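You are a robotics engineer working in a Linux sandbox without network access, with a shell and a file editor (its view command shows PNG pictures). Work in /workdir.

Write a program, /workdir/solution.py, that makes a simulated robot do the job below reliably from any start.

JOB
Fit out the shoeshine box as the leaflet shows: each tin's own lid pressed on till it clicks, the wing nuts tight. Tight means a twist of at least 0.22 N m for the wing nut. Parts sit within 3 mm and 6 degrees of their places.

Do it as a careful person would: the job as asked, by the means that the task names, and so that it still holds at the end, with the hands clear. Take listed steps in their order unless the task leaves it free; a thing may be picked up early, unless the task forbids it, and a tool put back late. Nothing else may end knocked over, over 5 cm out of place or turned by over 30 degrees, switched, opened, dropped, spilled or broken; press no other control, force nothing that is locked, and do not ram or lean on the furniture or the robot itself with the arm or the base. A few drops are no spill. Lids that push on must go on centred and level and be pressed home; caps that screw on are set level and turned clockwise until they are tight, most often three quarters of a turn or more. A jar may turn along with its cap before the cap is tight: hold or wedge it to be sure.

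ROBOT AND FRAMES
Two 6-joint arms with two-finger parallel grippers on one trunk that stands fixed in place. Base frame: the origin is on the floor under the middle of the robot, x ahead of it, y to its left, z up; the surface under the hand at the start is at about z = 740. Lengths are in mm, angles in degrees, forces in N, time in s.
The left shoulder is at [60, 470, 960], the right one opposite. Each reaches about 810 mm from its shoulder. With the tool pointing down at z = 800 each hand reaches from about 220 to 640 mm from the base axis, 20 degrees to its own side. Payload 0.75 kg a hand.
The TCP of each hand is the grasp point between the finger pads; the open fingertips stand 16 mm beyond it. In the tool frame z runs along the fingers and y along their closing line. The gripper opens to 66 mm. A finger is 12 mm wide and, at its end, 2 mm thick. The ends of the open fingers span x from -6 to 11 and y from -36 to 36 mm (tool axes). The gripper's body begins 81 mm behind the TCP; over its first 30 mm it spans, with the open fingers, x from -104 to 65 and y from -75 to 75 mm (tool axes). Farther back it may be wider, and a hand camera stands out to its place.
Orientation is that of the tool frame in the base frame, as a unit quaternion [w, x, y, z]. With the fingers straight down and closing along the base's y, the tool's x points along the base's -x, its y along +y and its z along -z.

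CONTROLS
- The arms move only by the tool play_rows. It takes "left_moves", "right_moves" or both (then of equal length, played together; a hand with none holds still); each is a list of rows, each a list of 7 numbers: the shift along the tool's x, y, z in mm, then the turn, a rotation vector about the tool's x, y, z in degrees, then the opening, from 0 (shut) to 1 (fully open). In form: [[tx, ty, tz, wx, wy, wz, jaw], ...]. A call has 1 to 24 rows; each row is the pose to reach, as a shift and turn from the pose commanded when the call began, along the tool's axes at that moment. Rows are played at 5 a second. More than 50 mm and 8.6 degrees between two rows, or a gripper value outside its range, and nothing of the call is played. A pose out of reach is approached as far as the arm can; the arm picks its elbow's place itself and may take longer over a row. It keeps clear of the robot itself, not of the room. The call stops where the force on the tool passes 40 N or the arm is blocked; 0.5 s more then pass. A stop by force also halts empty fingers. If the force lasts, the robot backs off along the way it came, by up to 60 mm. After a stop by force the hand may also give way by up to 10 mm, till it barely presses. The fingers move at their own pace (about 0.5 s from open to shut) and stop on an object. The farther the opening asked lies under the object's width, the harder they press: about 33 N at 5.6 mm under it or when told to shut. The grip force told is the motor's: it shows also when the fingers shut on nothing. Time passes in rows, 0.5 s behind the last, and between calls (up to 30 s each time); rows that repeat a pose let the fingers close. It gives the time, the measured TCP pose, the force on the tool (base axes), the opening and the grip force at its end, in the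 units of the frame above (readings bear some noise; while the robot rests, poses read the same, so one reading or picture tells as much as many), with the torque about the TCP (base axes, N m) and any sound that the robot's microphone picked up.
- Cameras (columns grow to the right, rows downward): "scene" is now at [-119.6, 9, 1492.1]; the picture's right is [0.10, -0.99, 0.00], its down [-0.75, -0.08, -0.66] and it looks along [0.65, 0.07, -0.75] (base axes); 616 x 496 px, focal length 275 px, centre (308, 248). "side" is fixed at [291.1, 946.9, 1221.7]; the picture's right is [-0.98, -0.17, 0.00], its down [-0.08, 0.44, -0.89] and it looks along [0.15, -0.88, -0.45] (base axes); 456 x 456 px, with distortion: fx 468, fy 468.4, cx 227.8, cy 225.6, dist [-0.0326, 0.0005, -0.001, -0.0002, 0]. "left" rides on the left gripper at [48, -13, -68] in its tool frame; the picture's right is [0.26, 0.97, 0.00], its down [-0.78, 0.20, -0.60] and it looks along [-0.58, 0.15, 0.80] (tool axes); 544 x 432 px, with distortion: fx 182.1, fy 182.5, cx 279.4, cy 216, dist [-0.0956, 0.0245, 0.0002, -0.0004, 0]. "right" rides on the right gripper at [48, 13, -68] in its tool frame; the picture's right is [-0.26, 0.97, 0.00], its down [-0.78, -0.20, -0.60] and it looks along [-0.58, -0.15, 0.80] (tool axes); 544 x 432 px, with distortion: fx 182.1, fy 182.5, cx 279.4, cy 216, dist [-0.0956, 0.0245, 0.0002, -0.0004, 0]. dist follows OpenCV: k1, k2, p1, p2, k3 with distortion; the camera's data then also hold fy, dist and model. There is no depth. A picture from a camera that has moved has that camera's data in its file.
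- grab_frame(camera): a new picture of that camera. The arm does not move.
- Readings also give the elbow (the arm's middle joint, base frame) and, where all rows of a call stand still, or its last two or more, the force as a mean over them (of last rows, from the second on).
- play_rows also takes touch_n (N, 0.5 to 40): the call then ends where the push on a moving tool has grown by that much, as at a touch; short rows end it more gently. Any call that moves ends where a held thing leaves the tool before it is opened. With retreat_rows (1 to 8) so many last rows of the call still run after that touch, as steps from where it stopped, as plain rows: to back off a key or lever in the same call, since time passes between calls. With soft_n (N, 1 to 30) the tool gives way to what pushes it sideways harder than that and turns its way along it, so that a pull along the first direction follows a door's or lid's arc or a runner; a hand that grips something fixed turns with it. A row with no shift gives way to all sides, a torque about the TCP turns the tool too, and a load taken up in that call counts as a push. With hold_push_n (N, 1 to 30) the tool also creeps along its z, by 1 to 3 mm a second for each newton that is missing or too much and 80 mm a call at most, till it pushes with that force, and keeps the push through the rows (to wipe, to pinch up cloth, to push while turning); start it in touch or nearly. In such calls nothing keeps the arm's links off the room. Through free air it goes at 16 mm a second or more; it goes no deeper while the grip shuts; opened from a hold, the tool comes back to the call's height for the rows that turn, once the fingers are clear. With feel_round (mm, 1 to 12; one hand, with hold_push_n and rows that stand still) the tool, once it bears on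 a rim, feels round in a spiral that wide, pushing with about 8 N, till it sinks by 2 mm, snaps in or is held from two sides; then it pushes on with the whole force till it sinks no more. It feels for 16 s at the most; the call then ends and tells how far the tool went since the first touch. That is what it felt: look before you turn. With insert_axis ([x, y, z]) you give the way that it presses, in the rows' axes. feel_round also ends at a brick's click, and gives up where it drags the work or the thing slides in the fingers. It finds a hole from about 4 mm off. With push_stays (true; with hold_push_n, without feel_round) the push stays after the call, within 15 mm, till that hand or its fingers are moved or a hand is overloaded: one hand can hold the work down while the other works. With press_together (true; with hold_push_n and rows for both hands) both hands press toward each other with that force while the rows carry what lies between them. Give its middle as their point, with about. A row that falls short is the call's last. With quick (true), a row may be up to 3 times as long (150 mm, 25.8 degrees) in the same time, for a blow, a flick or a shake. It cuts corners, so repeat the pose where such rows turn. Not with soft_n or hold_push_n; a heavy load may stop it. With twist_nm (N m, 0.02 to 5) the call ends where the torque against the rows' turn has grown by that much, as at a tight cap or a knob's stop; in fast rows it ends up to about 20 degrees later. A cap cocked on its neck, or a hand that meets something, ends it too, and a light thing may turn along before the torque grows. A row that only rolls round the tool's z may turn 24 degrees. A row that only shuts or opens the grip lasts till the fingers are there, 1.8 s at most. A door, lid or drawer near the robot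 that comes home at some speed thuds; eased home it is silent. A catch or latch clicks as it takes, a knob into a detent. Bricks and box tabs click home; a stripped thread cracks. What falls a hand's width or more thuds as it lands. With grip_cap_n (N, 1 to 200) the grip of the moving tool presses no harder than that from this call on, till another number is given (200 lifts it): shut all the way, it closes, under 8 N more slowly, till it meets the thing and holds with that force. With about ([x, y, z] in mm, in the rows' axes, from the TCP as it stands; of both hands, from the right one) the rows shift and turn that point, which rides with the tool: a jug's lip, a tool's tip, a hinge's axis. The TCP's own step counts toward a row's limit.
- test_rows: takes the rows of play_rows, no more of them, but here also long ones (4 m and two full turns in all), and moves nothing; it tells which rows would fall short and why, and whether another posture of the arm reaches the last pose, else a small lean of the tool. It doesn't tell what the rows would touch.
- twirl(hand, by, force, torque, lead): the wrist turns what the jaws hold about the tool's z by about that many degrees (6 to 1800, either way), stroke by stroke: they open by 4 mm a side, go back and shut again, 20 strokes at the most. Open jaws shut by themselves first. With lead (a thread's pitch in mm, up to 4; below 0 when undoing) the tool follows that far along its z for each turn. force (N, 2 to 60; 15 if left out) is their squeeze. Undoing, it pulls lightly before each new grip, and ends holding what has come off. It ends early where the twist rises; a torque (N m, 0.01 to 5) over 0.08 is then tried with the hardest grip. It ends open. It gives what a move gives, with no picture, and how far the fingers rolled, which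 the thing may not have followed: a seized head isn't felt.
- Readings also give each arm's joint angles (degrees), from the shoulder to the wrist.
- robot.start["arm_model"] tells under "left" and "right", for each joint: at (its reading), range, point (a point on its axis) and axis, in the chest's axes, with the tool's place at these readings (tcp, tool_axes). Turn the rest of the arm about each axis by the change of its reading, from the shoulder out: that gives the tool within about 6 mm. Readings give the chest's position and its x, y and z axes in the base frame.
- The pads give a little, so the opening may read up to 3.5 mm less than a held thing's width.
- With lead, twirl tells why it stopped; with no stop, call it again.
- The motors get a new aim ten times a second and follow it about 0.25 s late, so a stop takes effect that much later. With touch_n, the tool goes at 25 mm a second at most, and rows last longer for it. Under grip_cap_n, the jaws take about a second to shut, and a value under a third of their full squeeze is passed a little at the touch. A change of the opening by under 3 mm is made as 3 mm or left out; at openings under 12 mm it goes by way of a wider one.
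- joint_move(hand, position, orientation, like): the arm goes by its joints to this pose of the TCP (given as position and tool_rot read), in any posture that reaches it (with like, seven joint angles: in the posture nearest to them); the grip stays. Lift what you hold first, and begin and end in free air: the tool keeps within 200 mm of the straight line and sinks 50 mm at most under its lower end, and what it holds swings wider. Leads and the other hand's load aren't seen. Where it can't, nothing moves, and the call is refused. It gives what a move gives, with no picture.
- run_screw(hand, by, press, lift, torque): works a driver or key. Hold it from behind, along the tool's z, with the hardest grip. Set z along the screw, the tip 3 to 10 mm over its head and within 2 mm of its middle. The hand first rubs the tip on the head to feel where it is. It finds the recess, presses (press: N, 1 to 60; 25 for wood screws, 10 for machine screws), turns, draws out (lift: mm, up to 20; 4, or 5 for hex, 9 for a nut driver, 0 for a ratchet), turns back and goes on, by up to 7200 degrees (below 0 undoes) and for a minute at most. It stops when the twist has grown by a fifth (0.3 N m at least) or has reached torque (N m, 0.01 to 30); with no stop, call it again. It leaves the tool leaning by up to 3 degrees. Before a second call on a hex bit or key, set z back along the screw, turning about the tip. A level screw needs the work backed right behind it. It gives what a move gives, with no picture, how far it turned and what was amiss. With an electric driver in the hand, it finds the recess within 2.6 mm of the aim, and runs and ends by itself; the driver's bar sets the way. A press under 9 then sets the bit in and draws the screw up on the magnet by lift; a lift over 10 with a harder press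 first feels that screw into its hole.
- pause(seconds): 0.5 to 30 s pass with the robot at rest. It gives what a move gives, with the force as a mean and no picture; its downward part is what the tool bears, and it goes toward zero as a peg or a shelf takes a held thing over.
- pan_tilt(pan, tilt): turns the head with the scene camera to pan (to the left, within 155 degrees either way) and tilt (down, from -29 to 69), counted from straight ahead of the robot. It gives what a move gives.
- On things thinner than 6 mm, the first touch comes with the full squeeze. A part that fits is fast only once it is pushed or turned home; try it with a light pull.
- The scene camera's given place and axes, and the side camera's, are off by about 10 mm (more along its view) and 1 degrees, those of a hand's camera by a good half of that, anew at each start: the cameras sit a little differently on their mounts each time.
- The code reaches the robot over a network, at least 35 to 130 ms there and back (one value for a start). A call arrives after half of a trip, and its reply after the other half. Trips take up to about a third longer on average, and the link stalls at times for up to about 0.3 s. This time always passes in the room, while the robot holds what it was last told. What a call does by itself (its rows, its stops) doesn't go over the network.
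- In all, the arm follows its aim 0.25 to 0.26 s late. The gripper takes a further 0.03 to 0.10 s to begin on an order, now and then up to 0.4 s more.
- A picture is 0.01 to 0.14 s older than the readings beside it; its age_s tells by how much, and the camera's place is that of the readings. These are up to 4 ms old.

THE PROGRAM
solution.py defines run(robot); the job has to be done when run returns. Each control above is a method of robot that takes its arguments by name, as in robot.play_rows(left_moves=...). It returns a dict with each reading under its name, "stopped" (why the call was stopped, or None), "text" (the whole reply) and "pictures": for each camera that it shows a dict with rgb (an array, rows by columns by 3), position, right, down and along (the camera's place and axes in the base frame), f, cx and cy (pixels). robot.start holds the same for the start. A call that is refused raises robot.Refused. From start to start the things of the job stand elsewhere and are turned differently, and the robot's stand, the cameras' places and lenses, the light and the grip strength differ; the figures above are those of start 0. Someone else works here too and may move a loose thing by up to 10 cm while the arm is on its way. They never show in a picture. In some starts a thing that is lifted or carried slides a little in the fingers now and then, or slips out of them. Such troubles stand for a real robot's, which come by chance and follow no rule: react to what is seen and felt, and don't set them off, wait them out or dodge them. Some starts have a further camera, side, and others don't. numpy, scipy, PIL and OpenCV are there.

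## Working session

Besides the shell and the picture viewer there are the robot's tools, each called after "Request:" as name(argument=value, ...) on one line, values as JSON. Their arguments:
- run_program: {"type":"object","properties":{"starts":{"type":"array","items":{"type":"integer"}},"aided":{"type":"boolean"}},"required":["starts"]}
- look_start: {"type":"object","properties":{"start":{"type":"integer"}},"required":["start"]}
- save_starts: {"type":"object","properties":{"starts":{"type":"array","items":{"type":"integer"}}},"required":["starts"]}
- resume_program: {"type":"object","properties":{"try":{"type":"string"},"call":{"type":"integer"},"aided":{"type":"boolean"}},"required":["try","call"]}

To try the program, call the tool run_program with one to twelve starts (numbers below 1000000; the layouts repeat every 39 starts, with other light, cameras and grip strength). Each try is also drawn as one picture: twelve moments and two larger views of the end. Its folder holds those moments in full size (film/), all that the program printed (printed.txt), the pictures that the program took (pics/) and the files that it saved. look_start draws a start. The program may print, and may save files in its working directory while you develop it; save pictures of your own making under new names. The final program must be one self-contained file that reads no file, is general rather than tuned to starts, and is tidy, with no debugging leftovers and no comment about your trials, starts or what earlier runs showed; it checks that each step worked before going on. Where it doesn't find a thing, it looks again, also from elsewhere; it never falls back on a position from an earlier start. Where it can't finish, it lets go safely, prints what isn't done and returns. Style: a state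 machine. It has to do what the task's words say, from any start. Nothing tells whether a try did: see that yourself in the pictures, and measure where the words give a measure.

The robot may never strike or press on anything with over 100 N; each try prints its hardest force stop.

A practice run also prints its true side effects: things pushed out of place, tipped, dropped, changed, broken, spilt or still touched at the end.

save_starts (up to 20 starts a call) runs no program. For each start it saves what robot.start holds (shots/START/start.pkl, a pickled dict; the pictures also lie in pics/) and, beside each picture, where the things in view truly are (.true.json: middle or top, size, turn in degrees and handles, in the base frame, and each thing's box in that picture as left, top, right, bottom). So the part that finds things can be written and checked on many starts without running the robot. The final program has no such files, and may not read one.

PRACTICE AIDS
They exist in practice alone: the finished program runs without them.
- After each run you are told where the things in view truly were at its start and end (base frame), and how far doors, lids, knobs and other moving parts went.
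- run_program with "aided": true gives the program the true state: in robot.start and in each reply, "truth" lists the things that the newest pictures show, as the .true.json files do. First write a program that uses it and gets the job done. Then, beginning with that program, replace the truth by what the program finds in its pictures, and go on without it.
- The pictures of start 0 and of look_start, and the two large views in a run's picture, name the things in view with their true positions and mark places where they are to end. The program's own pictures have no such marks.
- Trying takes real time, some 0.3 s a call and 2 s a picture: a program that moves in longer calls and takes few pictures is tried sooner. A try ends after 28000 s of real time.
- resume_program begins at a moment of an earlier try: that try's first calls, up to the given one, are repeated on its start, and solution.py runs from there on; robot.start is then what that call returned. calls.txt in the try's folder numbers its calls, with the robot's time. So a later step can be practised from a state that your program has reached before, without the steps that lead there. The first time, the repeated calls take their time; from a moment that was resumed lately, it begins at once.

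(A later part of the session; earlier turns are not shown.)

```bash
cd /workdir && cat src/e_cell.py
```

```text
# ---------------------------------------------------------------- the arms, the things and looking at them

FULL_OPENING = 66.0
PINCH = vec(2.4, 0, 14)
FLAT = 0.02
EDGE_ON, LEANING = (2, 0, 4, 0, 3, 0), (10, 1.5, FLAT, 7, FLAT, 1.5)
USUAL_SCORE = {"table": 0.84, "box": 0.8, "bar": 0.9, "rest": 0.85, "pad": 0.8, "long": 0.82, "short": 0.82,
               "rack": 0.64, "tin": 0.68, "lid": 0.76, "bottle": 0.82, "dauber": 0.78, "nut": 0.7}


class Thing:
    """A thing's pose: on the table, in a hand or in the box, whichever is its parent."""

    def __init__(self, cell, name, kind, colour=None):
        self.filter, self.name, self.kind, self.colour = cell.filter, name, kind, colour
        self.shape, self.parent, self.local, self.last, self.seated = SHAPES[kind], None, None, None, False
        self.part = self.filter.enrol(self, np.zeros(6))

    def correct(self, change):
        if self.local is not None:
            self.local = self.local @ step(change)

    def put(self, parent, local, *deviations):
        self.parent, self.local = parent, local
        self.filter.fade(self.part, 0.0)
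        self.loosen(*deviations)

    def loosen(self, *deviations):
        self.filter.cov[self.part, self.part] += self.spread(*deviations)

    def spread(self, *deviations):
        """The covariance of a motion about the pinch that holds it, along the table if it has fallen, else in its own axes."""
        axes = np.eye(4)
        if isinstance(self.parent, Arm):
            axes = inv(self.local) @ pose(PINCH)
        elif self.fallen:
            axes = pose(self.shape.middle, self.T[:3, :3].T)
        return adjoint(axes) @ variances(*deviations) @ adjoint(axes).T

    def hand_to(self, parent, *deviations):
        """Let the thing, as it lies, go along with another parent from now on."""
        self.put(parent, inv(parent.T) @ self.T if parent else self.T, *deviations)

    def lose(self):
        """Give up its pose, and keep in mind where it was last."""
        self.last, self.parent, self.local, self.seated = self.T, None, None, False

    @contextlib.contextmanager
    def imagined(self, parent, local):
        """Let the thing be elsewhere for the sake of a plan."""
        real = self.parent, self.local
        self.parent, self.local = parent, local
        try:
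            yield
        finally:
            self.parent, self.local = real

    @property
    def known(self):
        return self.local is not None and (self.parent is None or self.parent.known)

    @property
    def lost(self):
        return self.local is None and self.last is not None

    @property
    def fallen(self):
        return not self.parent and tilt_of(self.local) > 40

    @property
    def doubts(self):
        """How far it may have moved since it was last seen: as a rule, and after a knock or a slip."""
        if isinstance(self.parent, Arm):
            return [(0.5, 0.2, 0.5, 0.3, 1.0, 0.3), (3, 0.5, 4, 1, 7, 1)]
        if self.parent:
            return [(0.2, 0.2, 0.2, 0.1, 0.1, 0.1)]
        if self.kind == "pad":
            return [(0.3, 0.3, 0.5, 1, 0.5, 0.3), (5, 5, 3, 8, 3, 4)]
        if self.kind in DIVIDERS and not self.fallen:
            return [(0.3, 0.3, 0, 0.3, 0, 0.1), (6, 6, 0, 0, 0, 3)]
        yaw = 0 if self.kind in ROUND_KINDS and not self.fallen else min(15, 400 / self.shape.radius)
        return [(0.3, 0.3, 0, 0, 0, min(yaw, 0.1)), (6, 6, 0, 0, 0, yaw)] + [(22, 22, 0, 0, 0, 6)] * (self.kind == "box")

    @property
    def T(self):
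        return self.parent.T @ self.local if self.parent else self.local

    @property
    def middle(self):
        return at(self.T, self.shape.middle)

    def summit(self, offset=(0, 0, 0)):
        """The point of its top that lies over its middle, or beside that by offset."""
        eye, back = self.middle + offset + 200 * EZ, inv(self.T)
        return eye - EZ * min(200.0, self.shape.depths(at(back, eye), -back[None, :3, 2], 0.0)[0])

    def frame(self):
        return (self.parent.frame() if self.parent else self.filter.origin()).then(self.local, self.part)


class Mount:
    """Where a camera truly sits in the frame that carries it."""

    def __init__(self, cell, local, *deviations):
        self.filter, self.nominal, self.deviations = cell.filter, local, deviations
        self.local, self.part = local, cell.filter.enrol(self, *deviations)

    def correct(self, change):
        self.local = self.local @ step(change)

    def forget(self):
        self.local = self.nominal
        self.filter.fade(self.part, 0.0)
        self.filter.loosen(self.part, *self.deviations)


class Arm:
    """One arm: the errors of its readings, the slack of its joints, and its moves."""

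    OFFSETS = vec(0.8, 0.6, 0.7, 2.2, 1.9, 2.8)
    DRIFT = vec(0.05, 0.08, 0.08, 0.15, 0.15, 0.15)
    JITTER = vec(0.08, 0.09, 0.12, 0.2, 0.15, 0.2)
    STIFFNESS = vec(80, 270, 227, 40, 110, 9)
    known = True

    def __init__(self, cell, hand):
        self.cell, self.hand, self.filter = cell, hand, cell.filter
        start = cell.robot.start
        self.take_readings(start)
        self.opening, self.grasp = FULL_OPENING, None
        self.slack, self.doubt = self.dead_band(self.q)[0], np.ones(6)
        self.offsets, self.drift = np.zeros(6), np.zeros(6)
        self.part = self.filter.enrol(self, self.OFFSETS, self.DRIFT)
        self.base = Mount(cell, pose(SHOULDER[hand]), (6, 3, 2, 0.3, 0.3, 0.01))
        self.camera_read, self.pictures = inv(self.read) @ View(start["pictures"][hand]).read, 1
        self.camera = Mount(cell, self.camera_read, (3.5, 3.5, 5.5, 0.4, 0.4, 0.4))

    def forget(self):
        self.offsets, self.drift = np.zeros(6), np.zeros(6)
        self.filter.fade(self.part, 0.0)
        self.filter.loosen(self.part, self.OFFSETS, self.DRIFT)
        self.base.forget()
        self.camera.forget()

    def take_readings(self, reply):
        w, x, y, z = reply[self.hand + "_tool_rot"]
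        self.locate(pose(reply[self.hand + "_position"], Rotation.from_quat([x, y, z, w]).as_matrix()))
        self.width = reply[self.hand + "_gripper_width"]
        self.force = vec(*reply[self.hand + "_wrist_force"])
        self.twist = float(self.read[:3, 2] @ reply[self.hand + "_wrist_torque"])

    def take_camera_place(self, place):
        """A picture tells the camera's place, and with it the tool's, once more."""
        self.pictures += 1
        self.camera_read = blend(self.camera_read, inv(self.read) @ place, 1 / self.pictures)
        before = self.q
        self.locate(blend(self.read, place @ inv(self.camera_read), 0.5))
        self.slack += before - self.q

    def locate(self, read):
        self.read, self.q = read, joints_for(self.hand, read)

    def correct(self, change):
        self.offsets, self.drift = self.offsets + change[:6], self.drift + change[6:]

    def tool_at(self, q):
        """The tool's true pose when the joints read q."""
        return self.base.local @ pose(-SHOULDER[self.hand]) @ forward(self.hand, q + self.offsets + self.drift)

    @property
    def T(self):
        return self.tool_at(self.q)

    @property
    def held(self):
        return next((thing for thing in self.cell.things if thing.known and thing.parent is self), None)

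    def frame(self, q=None):
        q = (self.q if q is None else q) + self.offsets + self.drift
        tool, slopes = forward(self.hand, q), jacobian(self.hand, q)
        frame = self.filter.origin().then(self.base.local, self.base.part).then(pose(-SHOULDER[self.hand]) @ tool)
        frame.slope[:, self.part] += np.tile(np.vstack([tool[:3, :3].T @ slopes[:3], tool[:3, :3].T @ slopes[3:]]), 2)
        return frame

    def camera_frame(self, q):
        return self.frame(q).then(self.camera.local, self.camera.part)

    def joints(self, T):
        """The readings at which the tool truly has the pose T; None where the arm can't get there."""
        q = joints_for(self.hand, pose(SHOULDER[self.hand]) @ inv(self.base.local) @ T)
        if q is None:
            return None
        q = q - self.offsets - self.drift
        return q if (q > JOINT_LOW).all() and (q < JOINT_HIGH).all() else None

    def bodies(self, q=None, opening=None):
        """The shapes of fingers, hand, forearm and upper arm with their poses."""
        q = self.q if q is None else q
        tool, points = self.tool_at(q), arm_chain(self.hand, q + self.offsets)[1]
        opening = self.width if opening is None else opening
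        return [(fingers_shape(round(max(opening, 0))), tool), (HAND_SHAPE, tool),
                (FOREARM_SHAPE, pointing(points[2], points[3])), (UPPER_ARM_SHAPE, pointing(points[1], points[2]))]

    def dead_band(self, q):
        """How far each joint's aim lies beyond it at rest: the middle of that range and half its width."""
        tool = forward(self.hand, q)
        reach = norm((at(tool, (0, 0, -100)) - SHOULDER[self.hand])[:2]) / 100
        return vec(0, -0.2 * reach, -0.3, 0, -0.08, 0), vec(0.13, 0.16 * reach, 0.35, 0.12, 0.17, 0.12)

    def rows(self, path, opening):
        """Rows that take the joints along path: each joint is led by its slack, the way it has to go."""
        aim, (middle, half) = self.q + self.slack, self.dead_band(self.q)
        begin = inv(forward(self.hand, aim))
        here, slack, heading, rows = self.q.copy(), self.slack.copy(), np.zeros(6), []
        if (abs(slack - middle) > half + 2.5 * self.JITTER).any():
            slack = np.clip(slack, middle - half, middle + half)
        for q, jaw in zip(path, np.broadcast_to(opening, len(path))):
            moving = np.abs(q - here) > 0.025
            middle, half = self.dead_band(q)
            heading[moving] = np.sign(q - here)[moving]
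            slack[moving], here[moving] = (middle + heading * half)[moving], q[moving]
            stride = unstep(inv(forward(self.hand, aim)) @ forward(self.hand, here + slack))
            aim = aim + (here + slack - aim) / max(1.0, norm(stride[:3]) / 48, norm(stride[3:]) / 8.2)
            rows.append(np.r_[unstep(begin @ forward(self.hand, aim)), jaw / FULL_OPENING].tolist())
        return rows, aim, heading

    def arrived(self, reply, aim=None, heading=None, free=False):
        """Take in the readings after a move. One through free air shows where the joints' aim really lies."""
        before = self.q
        self.take_readings(reply)
        went, (middle, half) = self.q - before, self.dead_band(self.q)
        if aim is None:
            self.slack, self.doubt = middle, np.ones(6)
        else:
            self.slack, self.doubt = aim - self.q, self.doubt + (0.02 * norm(went)) ** 2 + 0.0005
        if free:
            moved = (went * heading > 0.06) | (np.abs(went) > 1.5)
            likely = np.where(moved, middle + heading * half, np.clip(self.slack, middle - half, middle + half))
            gain = self.doubt / (self.doubt + self.JITTER ** 2)
            self.slack += gain * (likely - self.slack)
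            self.doubt *= 1 - gain * moved
        keep = math.exp(-norm(went) / 40 - 0.01)
        drift = slice(self.part.start + 6, self.part.stop)
        self.drift *= keep
        self.filter.fade(drift, keep)
        self.filter.loosen(drift, self.DRIFT * math.sqrt(1 - keep ** 2))

    def follow(self, path, opening=None, free=True, **options):
        return self.cell.play({self: (path, self.opening if opening is None else opening)}, free, **options)

    def line(self, T, pace=20.0, start=None):
        """Joint readings along the straight way to T, about pace mm apart; None where it leaves the reach."""
        start = self.T if start is None else start
        way, twist = T[:3, 3] - start[:3, 3], rotvec(start[:3, :3].T @ T[:3, :3])
        count = max(1, math.ceil(norm(way) / pace), math.ceil(norm(twist) / min(5.5, pace)))
        path = [self.joints(pose(start[:3, 3] + way * share, start[:3, :3] @ turn(twist * share)))
                for share in np.arange(1, count + 1) / count]
        return None if any(q is None for q in path) else path

    def go(self, T, pace=20.0, opening=None, free=True, **options):
        path = self.line(T, pace)
        if path is None:
            raise Trouble(f"the {self.hand} arm can't reach there")
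        return self.follow(path, opening, free, **options)

    def settle(self, T, within=0.4):
        """Move to T and correct what the soft joints leave over."""
        for _ in range(5):
            off = self.T[:3, 3] - T[:3, 3]
            if norm(off[:2]) < within and abs(off[2]) < 1 + within and norm(rotvec(inv(T) @ self.T)) < 0.7 * within:
                return
            self.go(T, 4)
            if self.T[2, 3] - T[2, 3] > 5 and self.force[2] > 15:
                raise Trouble(f"the {self.hand} hand bears on something")

    def poise(self, T, point):
        """Hold a point of the tool plumb over its place at the pose T. The wrist, which has little slack, does the last bit."""
        wrist = np.eye(6)[3:5]
        for within in np.linspace(0.4, 1.2, 16):
            here = at(self.T, point)
            off = at(T, point) - here
            if norm(off[:2]) > 3 or not -3.5 < off[2] < 2.5:
                self.go(T, 4)
            elif norm(off[:2]) > within:
                slopes = np.column_stack([(at(self.tool_at(self.q + joint), point) - here)[:2] for joint in wrist])
                self.follow([self.q + np.clip(np.linalg.solve(slopes, off[:2]), -1.5, 1.5) @ wrist])
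            else:
                return

    def roll(self, angle, pace, axis=EZ, **options):
        """Turn the tool about an axis of its own; clockwise, seen along the fingers, counts up."""
        shares = np.linspace(0, 1, 1 + math.ceil(abs(angle) / pace))[1:]
        rows = [[0, 0, 0, *(axis * angle * share).tolist(), self.opening / FULL_OPENING] for share in shares]
        aim = self.q + self.slack + vec(0, 0, 0, 0, 0, SIDE[self.hand] * angle)
        reply = self.cell.robot.play_rows(**{self.hand + "_moves": rows}, **options)
        self.arrived(reply, None if reply["stopped"] or "about" in options else aim)
        return reply

    def bearing(self, q, force):
        """The joints' aim at which the tool, held back at the readings q, presses with this force."""
        return q + np.degrees(jacobian(self.hand, q)[:3].T @ force * 0.18 / math.pi / self.STIFFNESS)

    def grip(self, *openings):
        """Stand still, without pushing, while the fingers go to these openings in turn."""
        return self.follow([self.q] * len(openings), openings, False)


def pointing(start, end):
    z = unit(end - start)
    x = unit(np.cross(z, EY + 0.01 * EX))
    return pose(start, np.column_stack([x, np.cross(z, x), z]))


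class Trouble(Exception):
    """A step did not go as planned."""


class Cell:
    """The robot and everything that is known about the things before it."""

    def __init__(self, robot):
        self.robot, self.filter = robot, Filter()
        self.arms = {hand: Arm(self, hand) for hand in SIDE}
        self.head = Mount(self, np.eye(4), (7, 7, 15, 0.9, 0.9, 0.9))
        self.things, self.sounds = [], []

    def add(self, name, kind, colour=None):
        self.things.append(Thing(self, name, kind, colour))
        return self.things[-1]

    def forget(self):
        """Give up all that was learnt about the cameras, the arms and the things."""
        self.head.forget()
        for arm in self.arms.values():
            arm.forget()
        for thing in self.things:
            thing.local = None

    def first(self, kind):
        return next(thing for thing in self.things if thing.kind == kind)

    def other(self, arm):
        return next(other for other in self.arms.values() if other is not arm)

    def play(self, moves, free=True, **options):
        """Play equally long paths on one or both arms; moves maps an arm to its path and opening."""
        length = len(next(iter(moves.values()))[0])
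        for first in range(0, length, 24):
            plans = {arm: arm.rows(path[first:first + 24], opening) for arm, (path, opening) in moves.items()}
            reply = self.robot.play_rows(**{arm.hand + "_moves": plan[0] for arm, plan in plans.items()}, **options)
            self.sounds += [reply["heard"]] if reply.get("heard") else []
            for arm, (_, aim, heading) in plans.items():
                arm.opening = float(np.ravel(moves[arm][1])[-1])
                if reply["stopped"] or "hold_push_n" in options:
                    arm.arrived(reply)
                else:
                    arm.arrived(reply, aim, heading, free)
            if reply["stopped"]:
                break
        if free and reply["stopped"] and not options:
            raise Trouble(f"a move was cut short: {reply['stopped']}")
        return reply

    def picture(self, arm=None):
        """A new picture from a hand's camera or the head's, with a function that gives the camera's frame."""
        name = arm.hand if arm else "scene"
        view = View(self.robot.grab_frame(camera=name)["pictures"][name])
        view.arm = arm
        if arm:
            arm.take_camera_place(view.read)
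            view.frame = functools.partial(arm.camera_frame, arm.q)
        else:
            view.frame = lambda: self.filter.origin().then(view.read).then(self.head.local, self.head.part)
        view.postures = {other: (other.q, other.width) for other in self.arms.values()}
        return view

    def screens(self, view, but=()):
        """All that may hide something in a view, in the camera's frame."""
        back, found = inv(view.frame().T), []
        for arm, posture in view.postures.items():
            bodies = [(shape, back @ T, 0.7 if arm is view.arm else 6.0) for shape, T in arm.bodies(*posture)]
            found += bodies[:1] if arm is view.arm else bodies
        found.append((TRUNK_SHAPE, back, 3.0))
        found += [(DECK_SHAPE, back @ t.T, 0.3) for t in self.things if t.kind == "box" and t.known and t not in but]
        return found + [(t.shape, back @ t.T, 0.3) for t in self.things if t.known and t not in but]

    def measure(self, view, thing, take=True, doubts=(np.zeros(6),)):
        """Fit a thing in a view, allowing that it moved by one of the doubts, and take the fit in if it is good.

        Gives the fit, or None if too little of the thing shows.
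        """
        frame, usual = thing.frame().seen_from(view.frame()), USUAL_SCORE.get(thing.kind, 0.75)
        best, screens = None, self.screens(view, [thing])
        for doubt in doubts:
            fit = fit_shape(view, thing.shape, frame.T, self.filter.spread(frame) + thing.spread(doubt), screens, usual)
            if fit and fit.amount >= 5 and (best is None or fit.score > best.score + 0.07):
                best, fit.doubt, fit.good = fit, doubt, fit.score > 0.78 * usual
            if best and best.score > 0.95 * usual:
                break
        if take and best and best.good:
            self.take_in(view, thing, best)
        return best

    def take_in(self, view, thing, fit):
        floor = variances([0.08 + norm(at(fit.T, thing.shape.middle)) / 1500] * 3, [0.06] * 3)
        if thing.kind in DIVIDERS and view.arm and thing.parent is view.arm:
            floor += variances(EDGE_ON)
        thing.loosen(fit.doubt)
        self.filter.observe(lambda: thing.frame().seen_from(view.frame()), fit, floor)

    def measure_fingers(self, view):
        """Find the camera's place on its mount from the fingers in its picture."""
        def predict():
            return view.arm.frame().seen_from(view.frame())
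        frame = predict()
        fit = fit_shape(view, finger_edges(view.arm.width), frame.T, self.filter.spread(frame), good=0.78)
        if fit and fit.score > 0.66:
            self.filter.observe(predict, fit, variances([0.35] * 3, [0.15] * 3))
        return fit

    def look(self, arm, *things):
        """Follow some things up in a new picture. Gives the view and those of the things that show well."""
        view = self.picture(arm)
        return view, [t for t in things if (fit := self.measure(view, t, doubts=t.doubts)) and fit.good]
```

```bash
cd /workdir && cat src/d_skins.py; cat dev.py | head -90; cat tmp/ov.py; cat tmp/lo.py
```

```text
# ---------------------------------------------------------------- finding things by their colours

# Each paint beside the table's: log lightness, red over green, green over blue; then the spread of each.
PAINTS = {
    "table": (0.0, 0.0, 0.0, 0.16, 0.022, 0.026),
    "glare": (0.45, 0.02, 0.0, 0.22, 0.04, 0.04),
    "wear": (0.03, 0.12, 0.11, 0.13, 0.08, 0.08),
    "teak": (-0.43, 0.38, 0.34, 0.28, 0.055, 0.1),
    "cedar": (-0.02, 0.34, 0.31, 0.13, 0.04, 0.06),
    "pine": (0.08, 0.19, 0.29, 0.27, 0.05, 0.08),
    "ply": (-0.15, 0.22, 0.29, 0.24, 0.035, 0.055),
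    "black": (-0.85, 0.04, 0.03, 0.22, 0.03, 0.035),
    "lacquer": (-0.6, 0.04, 0.02, 0.22, 0.025, 0.03),
    "brown": (-0.58, 0.3, 0.17, 0.18, 0.08, 0.08),
    "tan": (-0.23, 0.36, 0.26, 0.2, 0.1, 0.11),
    "cream": (0.38, 0.045, 0.24, 0.13, 0.035, 0.055),
    "ivory": (0.4, 0.04, 0.11, 0.14, 0.028, 0.055),
    "white": (0.36, 0.04, 0.03, 0.15, 0.025, 0.04),
    "steel": (-0.3, 0.07, 0.09, 0.25, 0.05, 0.08),
    "blue": (-0.22, -0.33, -0.46, 0.22, 0.14, 0.12),
    "red": (-0.42, 1.0, 0.07, 0.25, 0.24, 0.05),
    "beech": (-0.29, 0.18, 0.22, 0.22, 0.045, 0.07),
    "bristle": (-0.48, 0.145, 0.1, 0.17, 0.04, 0.04),
    "brass": (-0.45, 0.15, 0.42, 0.4, 0.06, 0.2),
}
ANY_COLOUR = 10.0
PLAIN_PAINTS = {"box": "teak", "bar": "cedar", "rack": "ply", "rest": "pine", "long": "pine", "short": "pine",
                "nut": "brass", "leaflet": "white"}
BACKDROPS = {DECK_SHAPE: "teak", **{SHAPES[kind]: paint for kind, paint in PLAIN_PAINTS.items()}}

# How things lie (tilt, spin) when they have fallen over on level ground.
UPRIGHT, TIPPED = (0, 0), (25, 90)
RESTS = {"long": [(90, 90)], "short": [(90, 90)], "tin": [(180, 0), (90, 0)], "lid": [(180, 0)], "bottle": [(90, 0)],
         "dauber": [(85.5, 0), (180, 0)], "bar": [(90, 90)], "nut": [(98.5, 73.6), (98.5, 106.4)], "pad": [(180, 0), (90, 90)]}


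def likeness(colours, paint):
    """How densely the colours of a paint (or of one paint for each spot) lie at these colours."""
    mean, spread = np.split(np.asarray(paint, np.float32), 2, axis=-1)
    return 1 / (1 + (((colours - mean) / spread) ** 2).sum(-1) / 6) ** 4 / spread.prod(-1)


def bareness(colours):
    return likeness(colours, PAINTS["table"]) + 0.12 * likeness(colours, PAINTS["wear"])


def resting(kind, tilt, spin):
    """The pose on the ground of a thing that is spun about its own axis and then tipped over."""
    R, shape = ry(tilt) @ rz(spin), SHAPES[kind]
    return pose(-np.r_[(R @ shape.middle)[:2], (shape.points @ R[2]).min()], R) if tilt else np.eye(4)


class Skin:
    """Painted spots on a thing as it rests, and spots round it where the table should show."""

    def __init__(self, kind, rest, bands, top=(), count=80, halo=7.0):
        """bands gives the paints up to each height, top those of the top face out to each radius."""
        self.rest = resting(kind, *rest)
        shape, random = SHAPES[kind], np.random.default_rng(1)
        hulls = [ConvexHull(solid) for solid in shape.solids]
        faces = np.vstack([hull.points[hull.simplices] for hull in hulls])
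        normals = np.vstack([hull.equations[:, :3] for hull in hulls])
        areas = np.linalg.norm(np.cross(faces[:, 1] - faces[:, 0], faces[:, 2] - faces[:, 0]), axis=1)
        areas *= np.maximum(0, 1 + 1.5 * normals @ self.rest[2, :3])
        drawn = random.choice(len(faces), 3 * count, p=areas / areas.sum())
        points, normals = np.einsum("nk,nkd->nd", random.dirichlet([1.3] * 3, len(drawn)), faces[drawn]), normals[drawn]
        paints = [next(paint for radius, paint in top if norm(p[:2]) < radius) if top and n[2] > 0.9
                  else next(paint for height, paint in bands if p[2] < height) for p, n in zip(points, normals)]
        kept = [k for k, p in enumerate(points + 0.5 * normals) if paints[k] and shape.distance(p[None], 1) > 0.2][:count]
        self.paints = np.array([PAINTS[paints[k]] for k in kept], np.float32)
        self.points, self.normals = at(self.rest, points[kept]), normals[kept] @ self.rest[:3, :3].T

        body = at(self.rest, shape.points)
        hull = ConvexHull(body[:, :2])
        sides = body[hull.simplices, :2]
        lengths = np.linalg.norm(sides[:, 0] - sides[:, 1], axis=1)
        drawn = random.choice(len(sides), 48, p=lengths / lengths.sum())
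        outward, behind = hull.equations[drawn, :2], np.arange(len(drawn)) % 2
        rim = np.einsum("nk,nkd->nd", random.dirichlet([1, 1], len(drawn)), sides[drawn]) + halo * outward
        self.halo = np.column_stack([rim, behind * body[:, 2].max()])
        self.halo_normals = np.column_stack([outward * (1 - 2 * behind[:, None]), 0 * behind])
        self.extent = float(np.linalg.norm(body[:, :2], axis=1).max())
        self.width = 2 * float(-hull.equations[:, 2].max())
        self.glossy = kind in ("tin", "lid", "nut")
        self.turns = 40 if kind == "leaflet" else 360 if rest[0] % 180 else 180 * (kind not in ROUND_KINDS)


class Sight:
    """A view made ready for a search: its colours beside the table's, and how far it sees past known things."""

    def __init__(self, view, screens):
        self.view, self.eye = view, view.frame().T
        self.rays = view.rays(np.stack(np.meshgrid(np.arange(0, view.width, 3), np.arange(0, view.height, 3)), -1))
        self.depth = np.full(self.rays.shape[:2], np.inf, np.float32)
        self.backdrop = np.full(self.depth.shape + (6,), 9.0, np.float32)
        for screen in screens:
            self.cover(*screen)
        sinking = self.rays @ self.eye[2, :3]
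        reach = (self.eye[2, 3] - TABLE_Z) / np.maximum(-sinking, 1e-3)
        spots = at(self.eye, self.rays * reach[..., None])
        bare = (reach < self.depth) & (abs(spots[..., 0] - 510) < 190) & (abs(spots[..., 1]) < 570)
        self.usable = bare.sum() > 100
        self.colours = np.log(view.tone + 0.04) @ np.array([[1 / 3, 1, 0], [1 / 3, -1, 1], [1 / 3, 0, -1]], np.float32)
        samples = self.colours[::3, ::3][bare | ~self.usable]
        table = np.diag(np.percentile(samples, (55, 25, 25), axis=0))
        for _ in range(6):
            table = np.average(samples, 0, likeness(samples - table, PAINTS["table"]))
        self.colours -= table.astype(np.float32)
        self.burnt = np.where(view.tone[..., 1] > 0.95, 5 * ANY_COLOUR, 0)
        backdrop = cv2.resize(self.backdrop, (view.width, view.height), interpolation=cv2.INTER_NEAREST)
        self.bare = np.minimum(bareness(self.colours) + likeness(self.colours, backdrop), np.where(self.burnt, ANY_COLOUR, np.inf))

    def cover(self, shape, T, margin):
        """Put in a known shape at the pose T (camera's frame)."""
        middle, back = at(T, shape.middle), inv(T)
        across = np.linalg.norm(np.cross(self.rays, middle), axis=2) / np.linalg.norm(self.rays, axis=2)
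        near = across < shape.radius + 3 * margin
        if near.any():
            found = np.full(self.depth.shape, np.inf)
            found[near] = shape.depths(back[:3, 3], self.rays[near] @ back[:3, :3].T, margin + 1.5)
            self.backdrop[found < self.depth] = PAINTS.get(BACKDROPS.get(shape), 9.0)
            self.depth = np.minimum(self.depth, found)

    def locate(self, points):
        """The pixels (rows, columns) of points in the camera's frame, and which of them can be seen."""
        pixels = self.view.project(points)
        seen = (points[..., 2] > 12) & self.view.inside(pixels)
        u, v = np.moveaxis(np.where(seen[..., None], pixels + 0.5, 0).astype(np.int32), -1, 0)
        return (v, u), seen & (points[..., 2] < self.depth[(v + 1) // 3, (u + 1) // 3])

    def agreement(self, skin, places, count=None):
        """For each place (x, y, z, yaw): the votes for a skin there, and the share of it that can be seen."""
        back, angles = inv(self.eye), np.radians(places[:, 3:])
        cos, sin = np.cos(angles), np.sin(angles)

        def turned(v):
            return np.stack([cos * v[:, 0] - sin * v[:, 1], sin * v[:, 0] + cos * v[:, 1], 0 * cos + v[:, 2]], -1)

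        toward = self.eye[:3, 3] - places[:, :3]
        toward /= np.linalg.norm(toward, axis=1, keepdims=True)
        facing = np.maximum(np.einsum("hnd,hd->hn", turned(skin.normals[:count]), toward), 0)
        facing /= facing.sum(1, keepdims=True) + 1e-6
        index, seen = self.locate(at(back, places[:, None, :3] + turned(skin.points[:count])))
        paints, bare = skin.paints[:count], self.bare[index]
        like = likeness(self.colours[index], paints) + self.burnt[index] * (paints[:, 0] > 0.3)
        votes = ((like - bare - 0.5 * ANY_COLOUR) / (like + bare + ANY_COLOUR) * facing * seen).sum(1)
        share = (facing * seen).sum(1)
        if skin.glossy:
            votes = np.maximum(votes, 0.25 * votes)
        if count is None and skin.turns != 40:
            facing = np.einsum("hnd,hd->hn", turned(skin.halo_normals), toward) > -0.05
            index, seen = self.locate(at(back, places[:, None, :3] + turned(skin.halo)))
            covered = ANY_COLOUR / (self.bare[index] + 0.05 * likeness(self.colours[index], PAINTS["glare"]) + ANY_COLOUR)
            votes -= 0.8 * share * (covered * facing * seen).sum(1) / ((facing * seen).sum(1) + 3)
        return votes, share


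def poll(sights, skin, places, count=None):
    """The mean vote of several sights for each place; it fades where little of the skin is seen."""
    votes, shares = np.zeros(len(places)), np.full(len(places), 0.4)
    for sight in sights:
        points = at(inv(sight.eye), places[:, :3])
        near = (points[:, 2] > 0) & sight.view.inside(sight.view.project(points), -150)
        vote, share = sight.agreement(skin, places[near], count)
        votes[near] += vote
        shares[near] += share
    return votes / shares


def leading(places, votes, count):
    """The places with the most votes, but only a part of them from any one patch of the table."""
    places = places[np.argsort(-votes)]
    patches = places[:, :2] // 70 @ (1, 100)
    order = np.argsort(patches, kind="stable")
    rank = np.empty(len(places))
    rank[order] = np.arange(len(places)) - np.searchsorted(patches[order], patches[order])
    return places[rank < count / 15][:count]


def seek(sights, skin, allowed, heights=(TABLE_Z,), count=5):
    """The best few poses for a skin, with their votes, wherever allowed(points) lets it be."""
    pitch = float(np.clip(skin.width / 4, 4.5, 20))
    swing = min(30.0, 1.5 * math.degrees(pitch / skin.extent))
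    spots = corners(np.arange(200, 900, pitch), np.arange(-700, 700, pitch), heights)
    spots = spots[allowed(spots)]
    yaws = np.arange(-skin.turns / 2, skin.turns / 2 + 1e-3, swing)
    places = np.column_stack([np.repeat(spots, len(yaws), 0), np.tile(yaws, len(spots))]).astype(np.float32)
    for used, kept in ((4, 8000), (16, 900), (None, 300)):
        if len(places):
            parts = np.array_split(places, 1 + len(places) // 20000)
            places = leading(places, np.hstack([poll(sights, skin, part, used) for part in parts]), kept)
    found = []
    while len(places) and len(found) < count:
        close = np.linalg.norm(places[:, :2] - places[0, :2], axis=1) < 4 * pitch
        close &= abs(wrap(places[:, 3] - places[0, 3], max(skin.turns, 180))) < 3 * swing
        group, places = places[close][:6], places[~close]
        for scale in (0.5, 0.25, 0.12):
            jitter = RANDOM.normal(size=(60, 4)) * vec(pitch, pitch, 10 * (len(heights) > 1), min(swing, skin.turns)) * scale
            group = np.vstack([group, np.resize(group, jitter.shape) + jitter])
            votes = poll(sights, skin, group)
            group = group[np.argsort(-votes)[:6]]
        found.append((float(votes.max()), flat(*group[0]) @ skin.rest))
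    return [entry for entry in found if entry[0] > max(vote for vote, _ in found) - 0.3]


DISC_PAINTS = {"black": ("black", "black", "lacquer"), "brown": ("brown", "brown", "tan"), "neutral": ("steel", "cream", "ivory")}


@functools.lru_cache(maxsize=None)
def skin_of(kind, colour=None, rest=UPRIGHT):
    if kind == "tin":
        band, polish, _ = DISC_PAINTS[colour]
        return Skin(kind, rest, ((13, band), (99, "steel")), ((99, polish),))
    if kind == "lid":
        lacquer = DISC_PAINTS[colour][2]
        return Skin(kind, rest, ((99, lacquer if rest[0] > 45 else None),), ((0 if colour == "neutral" else 14, None), (99, lacquer)))
    if kind == "bottle":
        body = "white" if colour == "blue" else "brown"
        return Skin(kind, rest, ((12, body), (45, None), (65, body), (99, colour)))
    if kind == "dauber":
        return Skin(kind, rest, ((68.3, "beech"), (99, "bristle")))
    if kind == "pad":
        return Skin(kind, rest, ((21, "teak"), (99, "black")))
    return Skin(kind, rest, ((999, PLAIN_PAINTS[kind]),), count=160 if kind in ("box", "leaflet") else 80)
import glob,pickle,sys,os,json,time
for _f in sorted(glob.glob(os.environ.get('SRC','/workdir/src')+'/[a-y]_*.py')): exec(compile(open(_f).read(),_f,'exec'))
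sys.path.insert(0,'/workdir/tmp')
from mont import mont
np.set_printoptions(precision=2,suppress=True,linewidth=190)
def rp(o,h):
    q=o[h+'_tool_rot']; return pose(o[h+'_position'],Rotation.from_quat([q[1],q[2],q[3],q[0]]).as_matrix())
def load(run): return pickle.load(open(glob.glob(f'/workdir/runs/{run}*/log.pkl')[0],'rb'))
def canvas(view,s=3,gamma=0.8):
    a=(255*(view.rgb[:,:,::-1]/255)**gamma).astype(np.uint8)
    return cv2.resize(a,None,fx=s,fy=s,interpolation=cv2.INTER_CUBIC)
def draw(im,view,shape,T,screens=(),col=(0,255,0)):
    s=im.shape[1]/view.width
    rows=seen_pieces(view,shape,T,screens)[0]
    a=view.project(at(T,rows[:,:3]-rows[:,3:6]*.6)); b=view.project(at(T,rows[:,:3]+rows[:,3:6]*.6))
    for p,q in zip(a,b): cv2.line(im,tuple(np.rint(((p+.5)*s-.5)*16).astype(int)),tuple(np.rint(((q+.5)*s-.5)*16).astype(int)),col,1,cv2.LINE_AA,4)
    return im
def flip(im): return cv2.rotate(im,cv2.ROTATE_180)
def adj(T):
    R=T[:3,:3]; A=np.zeros((6,6)); A[:3,:3]=R; A[3:,3:]=R; A[:3,3:]=skew(T[:3,3])@R*math.pi/180; return A
def refine(build,P,free,items,iters=6,verbose=True,blurs=(1.5,1.2,1.0,0.8,0.7,0.7)):
    """items: list of dict(view,T,screens[,spread]); refines params P[free] and poses jointly"""
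    for it in range(iters):
        cache={}
        def shapes(kw):
            key=tuple(kw.items())
            if key not in cache: cache[key]=(build(**P,**kw),[build(**{**P,n:P[n]+0.003},**kw) for n in free])
            return cache[key]
        n=len(free); H=np.eye(n)/3.0**2; g=np.zeros(n); keep=[]; tot=0; cnt=0
        for I in items:
            v,T=I['view'],I['T']; shape,alt=shapes(I.get('kw',{}))
            rows,idx=seen_pieces(v,shape,T,I.get('screens',()))
            if len(rows)<6: keep.append(None); continue
            e=Edges(v,rows,T,4); eye=inv(T)[:3,3]
            base=shape.pieces(eye)[0]
            Jp=[]
            for a in alt:
                r2=a.pieces(eye)[0] if len(a.cones) else a.rows
                Jp.append(((r2[idx,:3]-rows[:,:3])/0.003*e.slopes).sum(1) if len(r2)==len(base) else np.zeros(len(rows)))
            Jp=np.array(Jp).T.reshape(len(rows),n)
            off,tr=e.nearest(np.zeros(6),blurs[min(it,len(blurs)-1)]); w=tr*e.weights/0.7**2
            A=(e.jacobian*w[:,None]).T@e.jacobian+np.linalg.inv(I.get('spread',np.eye(6)*25)); B=(e.jacobian*w[:,None]).T@Jp; b=(e.jacobian*w[:,None]).T@off
            if 'T0' in I: b=b-np.linalg.inv(I['spread'])@unstep(inv(I['T0'])@T)
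            Ai=np.linalg.inv(A); H+=(Jp*w[:,None]).T@Jp-B.T@Ai@B; g+=(Jp*w[:,None]).T@off-B.T@Ai@b; keep.append((Ai,B,b))
            tot+=tr@e.weights; cnt+=e.weights.sum()
        d=np.linalg.solve(H,g)*1.3
        for k,nm in enumerate(free): P[nm]+=d[k]
        for I,K in zip(items,keep):
            if K: I['T']=I['T']@step(K[0]@(K[2]-K[1]@d))
    sd=np.sqrt(np.diag(np.linalg.inv(H)))
    if verbose: print('score %.3f'%(tot/cnt),' '.join(f'{n}={P[n]:.2f}({s:.2f})' for n,s in zip(free,sd)))
    return P
def pic(path):
    d=json.load(open(path+'.json')); d['rgb']=cv2.imread(path+'.png')[:,:,::-1]; return View(d)
def pics(run,base=0):
    """call number -> picture path (without extension)"""
    d=glob.glob(f'/workdir/runs/{run}*')[0]; log=load(run)
    calls=[base+i for i,c in enumerate(log) if c[0]=='grab_frame']
    fs=sorted(glob.glob(d+'/pics/*.png'),key=lambda f:int(os.path.basename(f).split('_')[0]))
    return dict(zip(calls[::-1],[f[:-4] for f in fs[::-1]]))
def sheet(ims,cols,out='/workdir/tmp/a.png'):
    h=max(a.shape[0] for a in ims); w=max(a.shape[1] for a in ims)
    ims=[cv2.copyMakeBorder(a,0,h-a.shape[0],0,w-a.shape[1],0) for a in ims]
    while len(ims)%cols: ims.append(ims[0]*0)
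    cv2.imwrite(out,np.vstack([np.hstack(ims[i:i+cols]) for i in range(0,len(ims),cols)]))
def label(im,t): im=im.copy(); cv2.putText(im,str(t),(3,16),0,.55,(0,255,255),1); return im
class _U(pickle.Unpickler):
    def persistent_load(s, i): return None if i=='robot' else State[i[6:]] if i.startswith('state') else globals()[i[6:]] if i.startswith('class') else SHAPES[i[6:]]
def ck(run,n): return _U(open(glob.glob(f'/workdir/runs/{run}*/ck_{n:04d}.pkl')[0],'rb')).load()
from dev import *
# ov.py RUN "calls" cols scale [kinds] : red = prior, green = fit
run=sys.argv[1]; calls=eval(sys.argv[2]); cols=int(sys.argv[3]); s=float(sys.argv[4]); kinds=sys.argv[5].split(',') if len(sys.argv)>5 else None
base,items=pickle.load(open(glob.glob(f'/workdir/runs/{run}*/items.pkl')[0],'rb')); P=pics(run,base); ims=[]
for c in calls:
    v=pic(P[c]); im=canvas(v,s); box=None
    for it in items:
        if it['call']!=c or kinds is None or it['kind'] not in kinds: continue
        sc=[(SHAPES[k],T,0.3) for k,T in it['others']]+([(fingers_shape(round(max(0,it['arm'][0]))),it['arm'][1],0.7)] if it['arm'] else [])
        if os.environ.get('PRIOR','1')=='1': draw(im,v,SHAPES[it['kind']],it['T0'],sc,(0,0,255))
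        if it['T'] is not None: draw(im,v,SHAPES[it['kind']],it['T'],sc,(0,255,0))
        box=v.project(at(it['T0'],SHAPES[it['kind']].middle[None]))[0]
    w=int(os.environ.get('CROP',0))
    if w and box is not None:
        u,vv=(box*s).astype(int); h=int(w*s); im=np.pad(im,((h,h),(h,h),(0,0)))[max(vv,0):max(vv,0)+2*h,max(u,0):max(u,0)+2*h]
    if 'scene' not in P[c]: im=flip(im)
    ims.append(label(im,c))
sheet(ims,cols)
# lo.py RUN ck "calls" [name]: offline locate of the lost thing with recorded views
from rp import *
from dev import *
def views_at(job,run,calls,base=0):
    L=load(run); P=pics(run,base); out=[]
    for c in calls:
        o=next(L[i][2] for i in range(c-base,-1,-1) if 'left_position' in L[i][2])
        for a in job.cell.arms.values(): a.arrived(o)
        d=dict(L[c-base][2]['pictures'][L[c-base][1]['camera']]); d['rgb']=cv2.imread(P[c]+'.png')[:,:,::-1]; cam=L[c-base][1]['camera']
        class R:
            def grab_frame(s,camera): return dict(pictures={camera:d})
        job.cell.robot=R(); arm=job.cell.arms.get(cam)
        out.append(job.cell.look(arm,*[t for t in (job.box,job.layout.bar) if t.known and (t is job.box or t.seated)])[0] if arm else job.cell.picture())
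    return out
if __name__=='__main__':
    run=sys.argv[1]; job=ck(run,int(sys.argv[2])); job.finder.ghosts=[]; thing=next(t for t in job.things if t.lost); last=thing.last[:3,3]; print(thing.name,last)
    V=[]
    for c in eval(sys.argv[3]):
        V+=views_at(job,run,[c])
        if len(V)>1:
            t0=time.time(); m,T,d=job.finder.locate(thing,V,last,len(V)>2); print(len(V),'%.2f'%m,T is not None and (at(T,thing.shape.middle).round(),round(tilt_of(T))),d,'%.0fs'%(time.time()-t0),flush=True)
```

```bash
cd /workdir && cat exp/dbg.py src/z_dev.py exp/flip.py exp/drop.py rs.sh; cat tmp/tr.py; CROP=70 ./py tmp/ov.py 052_start195 "[70,72,74,112,114,117,158,160,162,202,204,207,259,261,264]" 5 2.2
```

```text
def fs(f): return '-' if f is None else '%.2f/%.0f%s'%(f.score,f.amount,'W' if f.doubt[0]>1 else '')
def f1(v): return '('+' '.join('%.1f'%x for x in v)+')'
JOB=[None]
def true_of(job,thing):
    """truth of the thing: relative to box when in it"""
    R=job.cell.robot; c=at(thing.T,thing.shape.middle)
    ts=[t for t in R.last_truth if kind_of(t['name'])==thing.kind and (thing.colour is None or thing.colour in t['name'])]
    if not ts: return ''
    t=min(ts,key=lambda t:norm(vec(*t['centre'])-c)); b=[t for t in R.last_truth if 'box' in t['name']]
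    if b and thing.parent is not None: return 'true in box %s tilt %s'%(f1(at(inv(tpose(b[0])),vec(*t['centre'][:2],t['foot_top_z'][0]))),t['tilt'])
    return 'true %s yaw %s tilt %s'%(t['centre'],t['yaw'],t['tilt'])
_advance=Job.advance
def _adv(self):
    JOB[0]=self; s=self.state; t=time.process_time()
    if s.name in('PLAN','INSERT','VERIFY','MOVE_BOX','RECOVER'): keep(self)
    n=BASE[0]+len(LOG)-1; r=_advance(self); x=''
    if s.name=='PLAN' and r.name=='APPROACH':
        p=self.leg; x='%s at %s -> %s %s cost %.1f lean %.0f drop %s'%(self.thing.name,f1(self.thing.T[:3,3]),p.goal and ('box' if p.goal.parent else f1(p.goal.T[:3,3])),p.arm.hand,p.cost,180-tilt_of(p.grasp.tool),p.place and p.place.drop)
    if r.name=='MOVE_BOX': x='%s %.0f -> %s %.0f pull %d'%(f1(self.box.T[:2,3]),yaw_of(self.box.T),f1(self.haul.goal[:2,3]),yaw_of(self.haul.goal),len(self.haul.pull))
    if s.name=='MOVE_BOX' and self.box.known: x='%s %.1f %s'%(f1(self.box.T[:2,3]),yaw_of(self.box.T),true_of(self,self.box))
    if s.name in('SURVEY','LOOK_OVER','SEARCH'): x='missing %s'%[t.name for t in self.things if not t.known]*any(not t.known for t in self.things)
    if s.name in('VERIFY','SET_DOWN','SCREW','SLIDE') and self.thing.known: x='%s %s'%(f1(self.misfit(self.task)) if self.task.thing and self.task.thing.known else f1(self.thing.T[:3,3]),true_of(self,self.thing))
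    note('== [%d-%d] t%.0f cpu%.0f %s -> %s %s'%(n,BASE[0]+len(LOG)-1,self.cell.robot.clock,time.process_time()-t,s.name,r.name,x))
    return r
Job.advance=_adv
_m2=Cell.measure
FITS=[]
def _m3(self,view,thing,*a,**k):
    f=_m2(self,view,thing,*a,**k); FITS.append((thing,f)); return f
Cell.measure=_m3
_look=Cell.look
def _lk(self,arm,*things):
    if not things: return _look(self,arm)
    del FITS[:]; before=things[-1].local; r=_look(self,arm,*things); th=things[-1]; j=JOB[0]; x=''
    if j and th.parent and j.leg and th is j.thing and j.leg.goal and j.leg.goal.parent:
        o=inv(j.leg.goal.T)@th.T
        if norm(o[:2,3])<20: x='seat %s tilt %.1f'%(f1(o[:3,3]),tilt_of(o))
    say('  look',arm.hand[0] if arm else 'h',' '.join(t.kind+' '+fs(f) for t,f in FITS),'d',f1(unstep(inv(before)@th.local)),x,'w%.1f'%arm.width if arm else '')
    return r
Cell.look=_lk
_ver=Hands.verify
def _vf(self,th,b):
    del RATES[:]
    try: _ver(self,th,b)
    finally: say('  verify',th.kind,' '.join('%.2f'%r for r in RATES),'d',th.known and f1(unstep(inv(b)@th.local)))
RATES=[]
_rate=Finder.rate
def _rt(self,*a):
    r=_rate(self,*a); RATES.append(r[0]); return r
Finder.rate=_rt
Hands.verify=_vf
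_find_all=Finder.find_all
def _fa(self,things,views,near=None):
    miss=[t for t in things if not t.known]; _find_all(self,things,views,near)
    if miss and JOB[0] and JOB[0].state.name!='SURVEY': say('  refind',[(t.name,t.known and f1(t.T[:2,3])) for t in miss])
Finder.find_all=_fa
_tighten=Hands.tighten
def _tg(self,arm,idle):
    t0,q0=arm.twist,arm.q[5]; r=_tighten(self,arm,idle); say('  tighten idle %.2f from %.2f to %.2f in %.0f deg'%(idle,t0,arm.twist,arm.q[5]-q0),r); return r
Hands.tighten=_tg
def upgrade(job):
    job.finder.ghosts=getattr(job.finder,'ghosts',[])
    job.cell.sounds=getattr(job.cell,'sounds',[])
    job.hands.helper=getattr(job.hands,'helper',None)
    job.searches=getattr(job,'searches',0)
    job.handed=getattr(job,'handed',False)
    for a in job.cell.arms.values(): a.grasp=getattr(a,'grasp',job.leg.grasp if job.leg else None)
    for t in job.cell.things: t.last=getattr(t,'last',None)
    for t in job.tasks:
        for k,v in dict(seat=t.goal.local,nudges=0,presses=0,first_sound=0).items():
            if not hasattr(t,k): setattr(t,k,v)
    return job
_locate=Finder.locate
def _lc(self,thing,views,*a):
    t=time.process_time(); r=_locate(self,thing,views,*a); R=self.cell.robot
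    ts=[(q['centre'],q['tilt']) for q in R.last_truth if kind_of(q['name'])==thing.kind and (thing.colour is None or thing.colour in q['name'])]
    say('  locate',thing.name,len(views),'merit %.2f'%r[0],r[1] is not None and '%s tilt %.0f yaw %.0f'%(f1(at(r[1],thing.shape.middle)),tilt_of(r[1]),math.degrees(math.atan2(r[1][1,2],r[1][0,2]))),r[2],'cpu %.0f'%(time.process_time()-t),'true',ts); return r
Finder.locate=_lc
def _wrap(name):
    f=getattr(Job,name)
    def g(self):
        try: return f(self)
        except Trouble: raise
        except Exception: traceback.print_exc(file=sys.stdout); note(traceback.format_exc()); raise
    setattr(Job,name,g)
for _s in State:
    if _s.name!='DONE': _wrap(_s.name.lower())


# ================================================================ DEV ONLY
import pickle, time, traceback, os, glob, sys
LOG = []
np.set_printoptions(precision=2, suppress=True, linewidth=200)
def _strip(o):
    o = dict(o)
    if 'pictures' in o: o['pictures'] = {k: {a: b for a, b in v.items() if a != 'rgb'} for k, v in o['pictures'].items() if k != 'side'}
    return o
class Rec:
    def __init__(s, r):
        s._r = r; s.start = dict(r.start); s.Refused = r.Refused; LOG.append(('start', {}, _strip(r.start))); s.seen = {}; s.last_truth = []; s.clock = 0; s.note(r.start)
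    def note(s, o):
        if o.get('truth'): s.last_truth = o['truth']
        if 'clock' in o: s.clock = o['clock']
    def __getattr__(s, n):
        f = getattr(s._r, n)
        def g(**k):
            o = f(**k); LOG.append((n, k, _strip(o))); s.note(o)
            extra = [l for l in o['text'].split('\n') if l and not l.startswith(('clock', 'left_', 'right_', 'chest', 'head pan', 'left joints allow', 'right joints allow', 'taken', 'stops so far'))]
            if o.get('stopped') or extra: say('   !!', n, o.get('stopped'), extra)
            return o
        return g
BASE = [0]
TRACE = []
def note(*a):
    if not TRACE: TRACE.append(open('trace.txt', 'w'))
    _print(*a, file=TRACE[0], flush=True)
_print = print
def print(*a, **k):
    _print('[%d]' % (BASE[0] + len(LOG) - 1), *a, **k); note('>>>', *a)
def say(*a): note('[%d]' % (BASE[0] + len(LOG) - 1), *a)
class _P(pickle.Pickler):
    def persistent_id(s, o):
        if o is Shove or o is Stance or o is Plan or o is Haul or o is Landing: return 'class ' + o.__name__
        if isinstance(o, State): return 'state ' + o.name
        if isinstance(o, Rec): return 'robot'
        if isinstance(o, type) and globals().get(o.__name__) is o and o.__module__ == __name__: return 'class ' + o.__name__
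        if isinstance(o, Shape):
            for k, v in SHAPES.items():
                if v is o: return 'shape ' + k
class _U(pickle.Unpickler):
    def persistent_load(s, i):
        return s.robot if i == 'robot' else State[i[6:]] if i.startswith('state') else globals()[i[6:]] if i.startswith('class') else SHAPES[i[6:]]
def keep(state, label=''):
    n = BASE[0] + len(LOG) - 1
    with open('ck_%04d.pkl' % n, 'wb') as f: _P(f).dump(state)
    if label: say('checkpoint', label)
def restore(robot, tryname, n):
    BASE[0] = n
    u = _U(open('/workdir/runs/%s/ck_%04d.pkl' % (tryname, n), 'rb')); u.robot = robot
    return u.load()
def run(robot):
    t = time.time(); c = time.process_time()
    try: main(Rec(robot))
    except BaseException: traceback.print_exc(file=sys.stdout)
    finally:
        print('calls', len(LOG), 'real %.0f cpu %.0f' % (time.time() - t, time.process_time() - c))
        pickle.dump(LOG, open('log.pkl', 'wb')); pickle.dump((BASE[0], ITEMS), open('items.pkl', 'wb'))
def kind_of(n):
    for w in ('box', 'long', 'short', 'lid', 'tin', 'bottle', 'dauber', 'bar', 'pad', 'nut'):
        if w in n: return w
def tpose(t): return flat(t['centre'][0], t['centre'][1], t['foot_top_z'][0], t['yaw'])
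ITEMS = []
_measure = Cell.measure
def _logged(self, view, thing, *a, **k):
    fr = thing.frame().seen_from(view.frame())
    item = dict(call=view.call, name=thing.name, kind=thing.kind, T0=fr.T, spread=self.filter.spread(fr), cam=view.frame().T, held=isinstance(thing.parent, Arm),
                arm=view.arm and (view.arm.width, inv(view.frame().T) @ view.arm.T), others=[(t.kind, inv(view.frame().T) @ t.T) for t in self.things if t.known and t is not thing])
    f = _measure(self, view, thing, *a, **k)
    item.update(T=f and f.T, score=f and f.score); ITEMS.append(item)
    return f
Cell.measure = _logged
_picture = Cell.picture
def _numbered(self, *a, **k):
    v = _picture(self, *a, **k); v.call = BASE[0] + len(LOG) - 1; return v
Cell.picture = _numbered
def main(robot):
    job=Job(robot); JOB[0]=job; job.state=job.advance(); H=job.hands
    for thing in [t for t in job.things if t.kind in ('tin','lid')]:
      try:
        job.thing=thing
        job.leg=job.layout.direct(thing,None)
        if not job.leg or not H.approach(job.leg,thing): _print('skip',thing.name); continue
        H.pick(job.leg,thing)
        arm=thing.parent
        thing.local=thing.local@pose(EZ*thing.shape.high[2],rx(180))
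        _m=job.cell.look
        job.cell.look=lambda arm,*ts:(_m(arm,*[t for t in ts if t is not thing])[0],list(ts))
        plan=job.planner.meeting(thing,None); _print(thing.name,'meeting',plan and plan.cost)
        if plan: H.hand_over(plan,thing)
        else: thing.local=thing.local@pose(EZ*thing.shape.high[2],rx(180))
        job.leg=job.layout.put_away(thing.parent,[])
        H.set_down(job.leg,thing)
        del job.cell.look
        views=[]
        for k in range(3): views.append(H.look_at(thing.middle,views)[0])
        if plan: thing.local=thing.local@pose(EZ*thing.shape.high[2],rx(180))
        say('flipped',thing.name,true_of(job,thing),[v.call for v in views]); _print(thing.name,true_of(job,thing))
        H.park()
      except Trouble as e:
        _print(thing.name,e); job.cell.__dict__.pop('look',None); job.recover(); H.park()
    job.thing=None; job.state=State.LOOK_OVER; keep(job,'flipped')
# practice only: let each kind of part fall once after it is picked, so as to exercise the recovery
_pick=Job.pick
DROPPED=collections.Counter()
def _dp(self):
    r=_pick(self); th=self.thing
    if r.name=='INSERT' and DROPPED[th.kind]<DROPS_WANTED.get(th.kind,0) and not self.handed:
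        DROPPED[th.kind]+=1; arm=self.leg.arm; rng=np.random.default_rng(len(LOG))
        for _ in range(300):
            R=turn(rng.normal(0,22,3)*vec(1,1,2))@arm.T[:3,:3]; T=pose(arm.T[:3,3]+np.r_[rng.normal(0,30,2),rng.uniform(25,70)],R); q=arm.joints(T)
            if q is not None and 20<tilt_of(T@th.local) and self.planner.clearance(arm,q,66,self.planner.obstacles(arm),30,th)>25 and abs(T[1,3])<520 and T[0,3]>330: break
        else: print('no drop pose'); return r
        self.planner.travel(arm,T); arm.grip(66); th.lose(); print('DROPPED',th.name); self.hands.retreat(arm)
        return State.LOOK_OVER
    return r
Job.pick=_dp
#!/bin/bash
# rs.sh TRY CALL "stop-expression" [extra files]
echo "RS=('$1',$2); STOP=lambda job: ${3:-False}" > exp/_rs.py
./build.sh "exp/dbg.py exp/_rs.py exp/rs.py $4"
from dev import *
# tr.py RUN base names...: truth in box frame at each picture
run,base=sys.argv[1],int(sys.argv[2]); L=load(run); last=None
for i,(n,k,o) in enumerate(L):
    ts=o.get('truth') or []
    b=[t for t in ts if 'box' in t['name']]
    if n!='grab_frame' or not b: continue
    B=flat(*b[0]['centre'][:2],740,b[0]['yaw'])
    s=' '.join('%s %s t%s'%(t['name'][:14],at(inv(B),vec(*t['centre'])).round(1),t['tilt']) for t in ts if any(w in t['name'] for w in sys.argv[3:]))
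    s+=' box %s %s'%(b[0]['centre'],b[0]['yaw'])
    if s!=last: print(base+i,s)
    last=s
```

View /workdir/tmp/a.png

```text
read_image /workdir/tmp/a.png failed: ret.returncode=1, ret.stderr=b'convert: the picture is 5985x2850 pixels; each side may be at most 4096\n'
```

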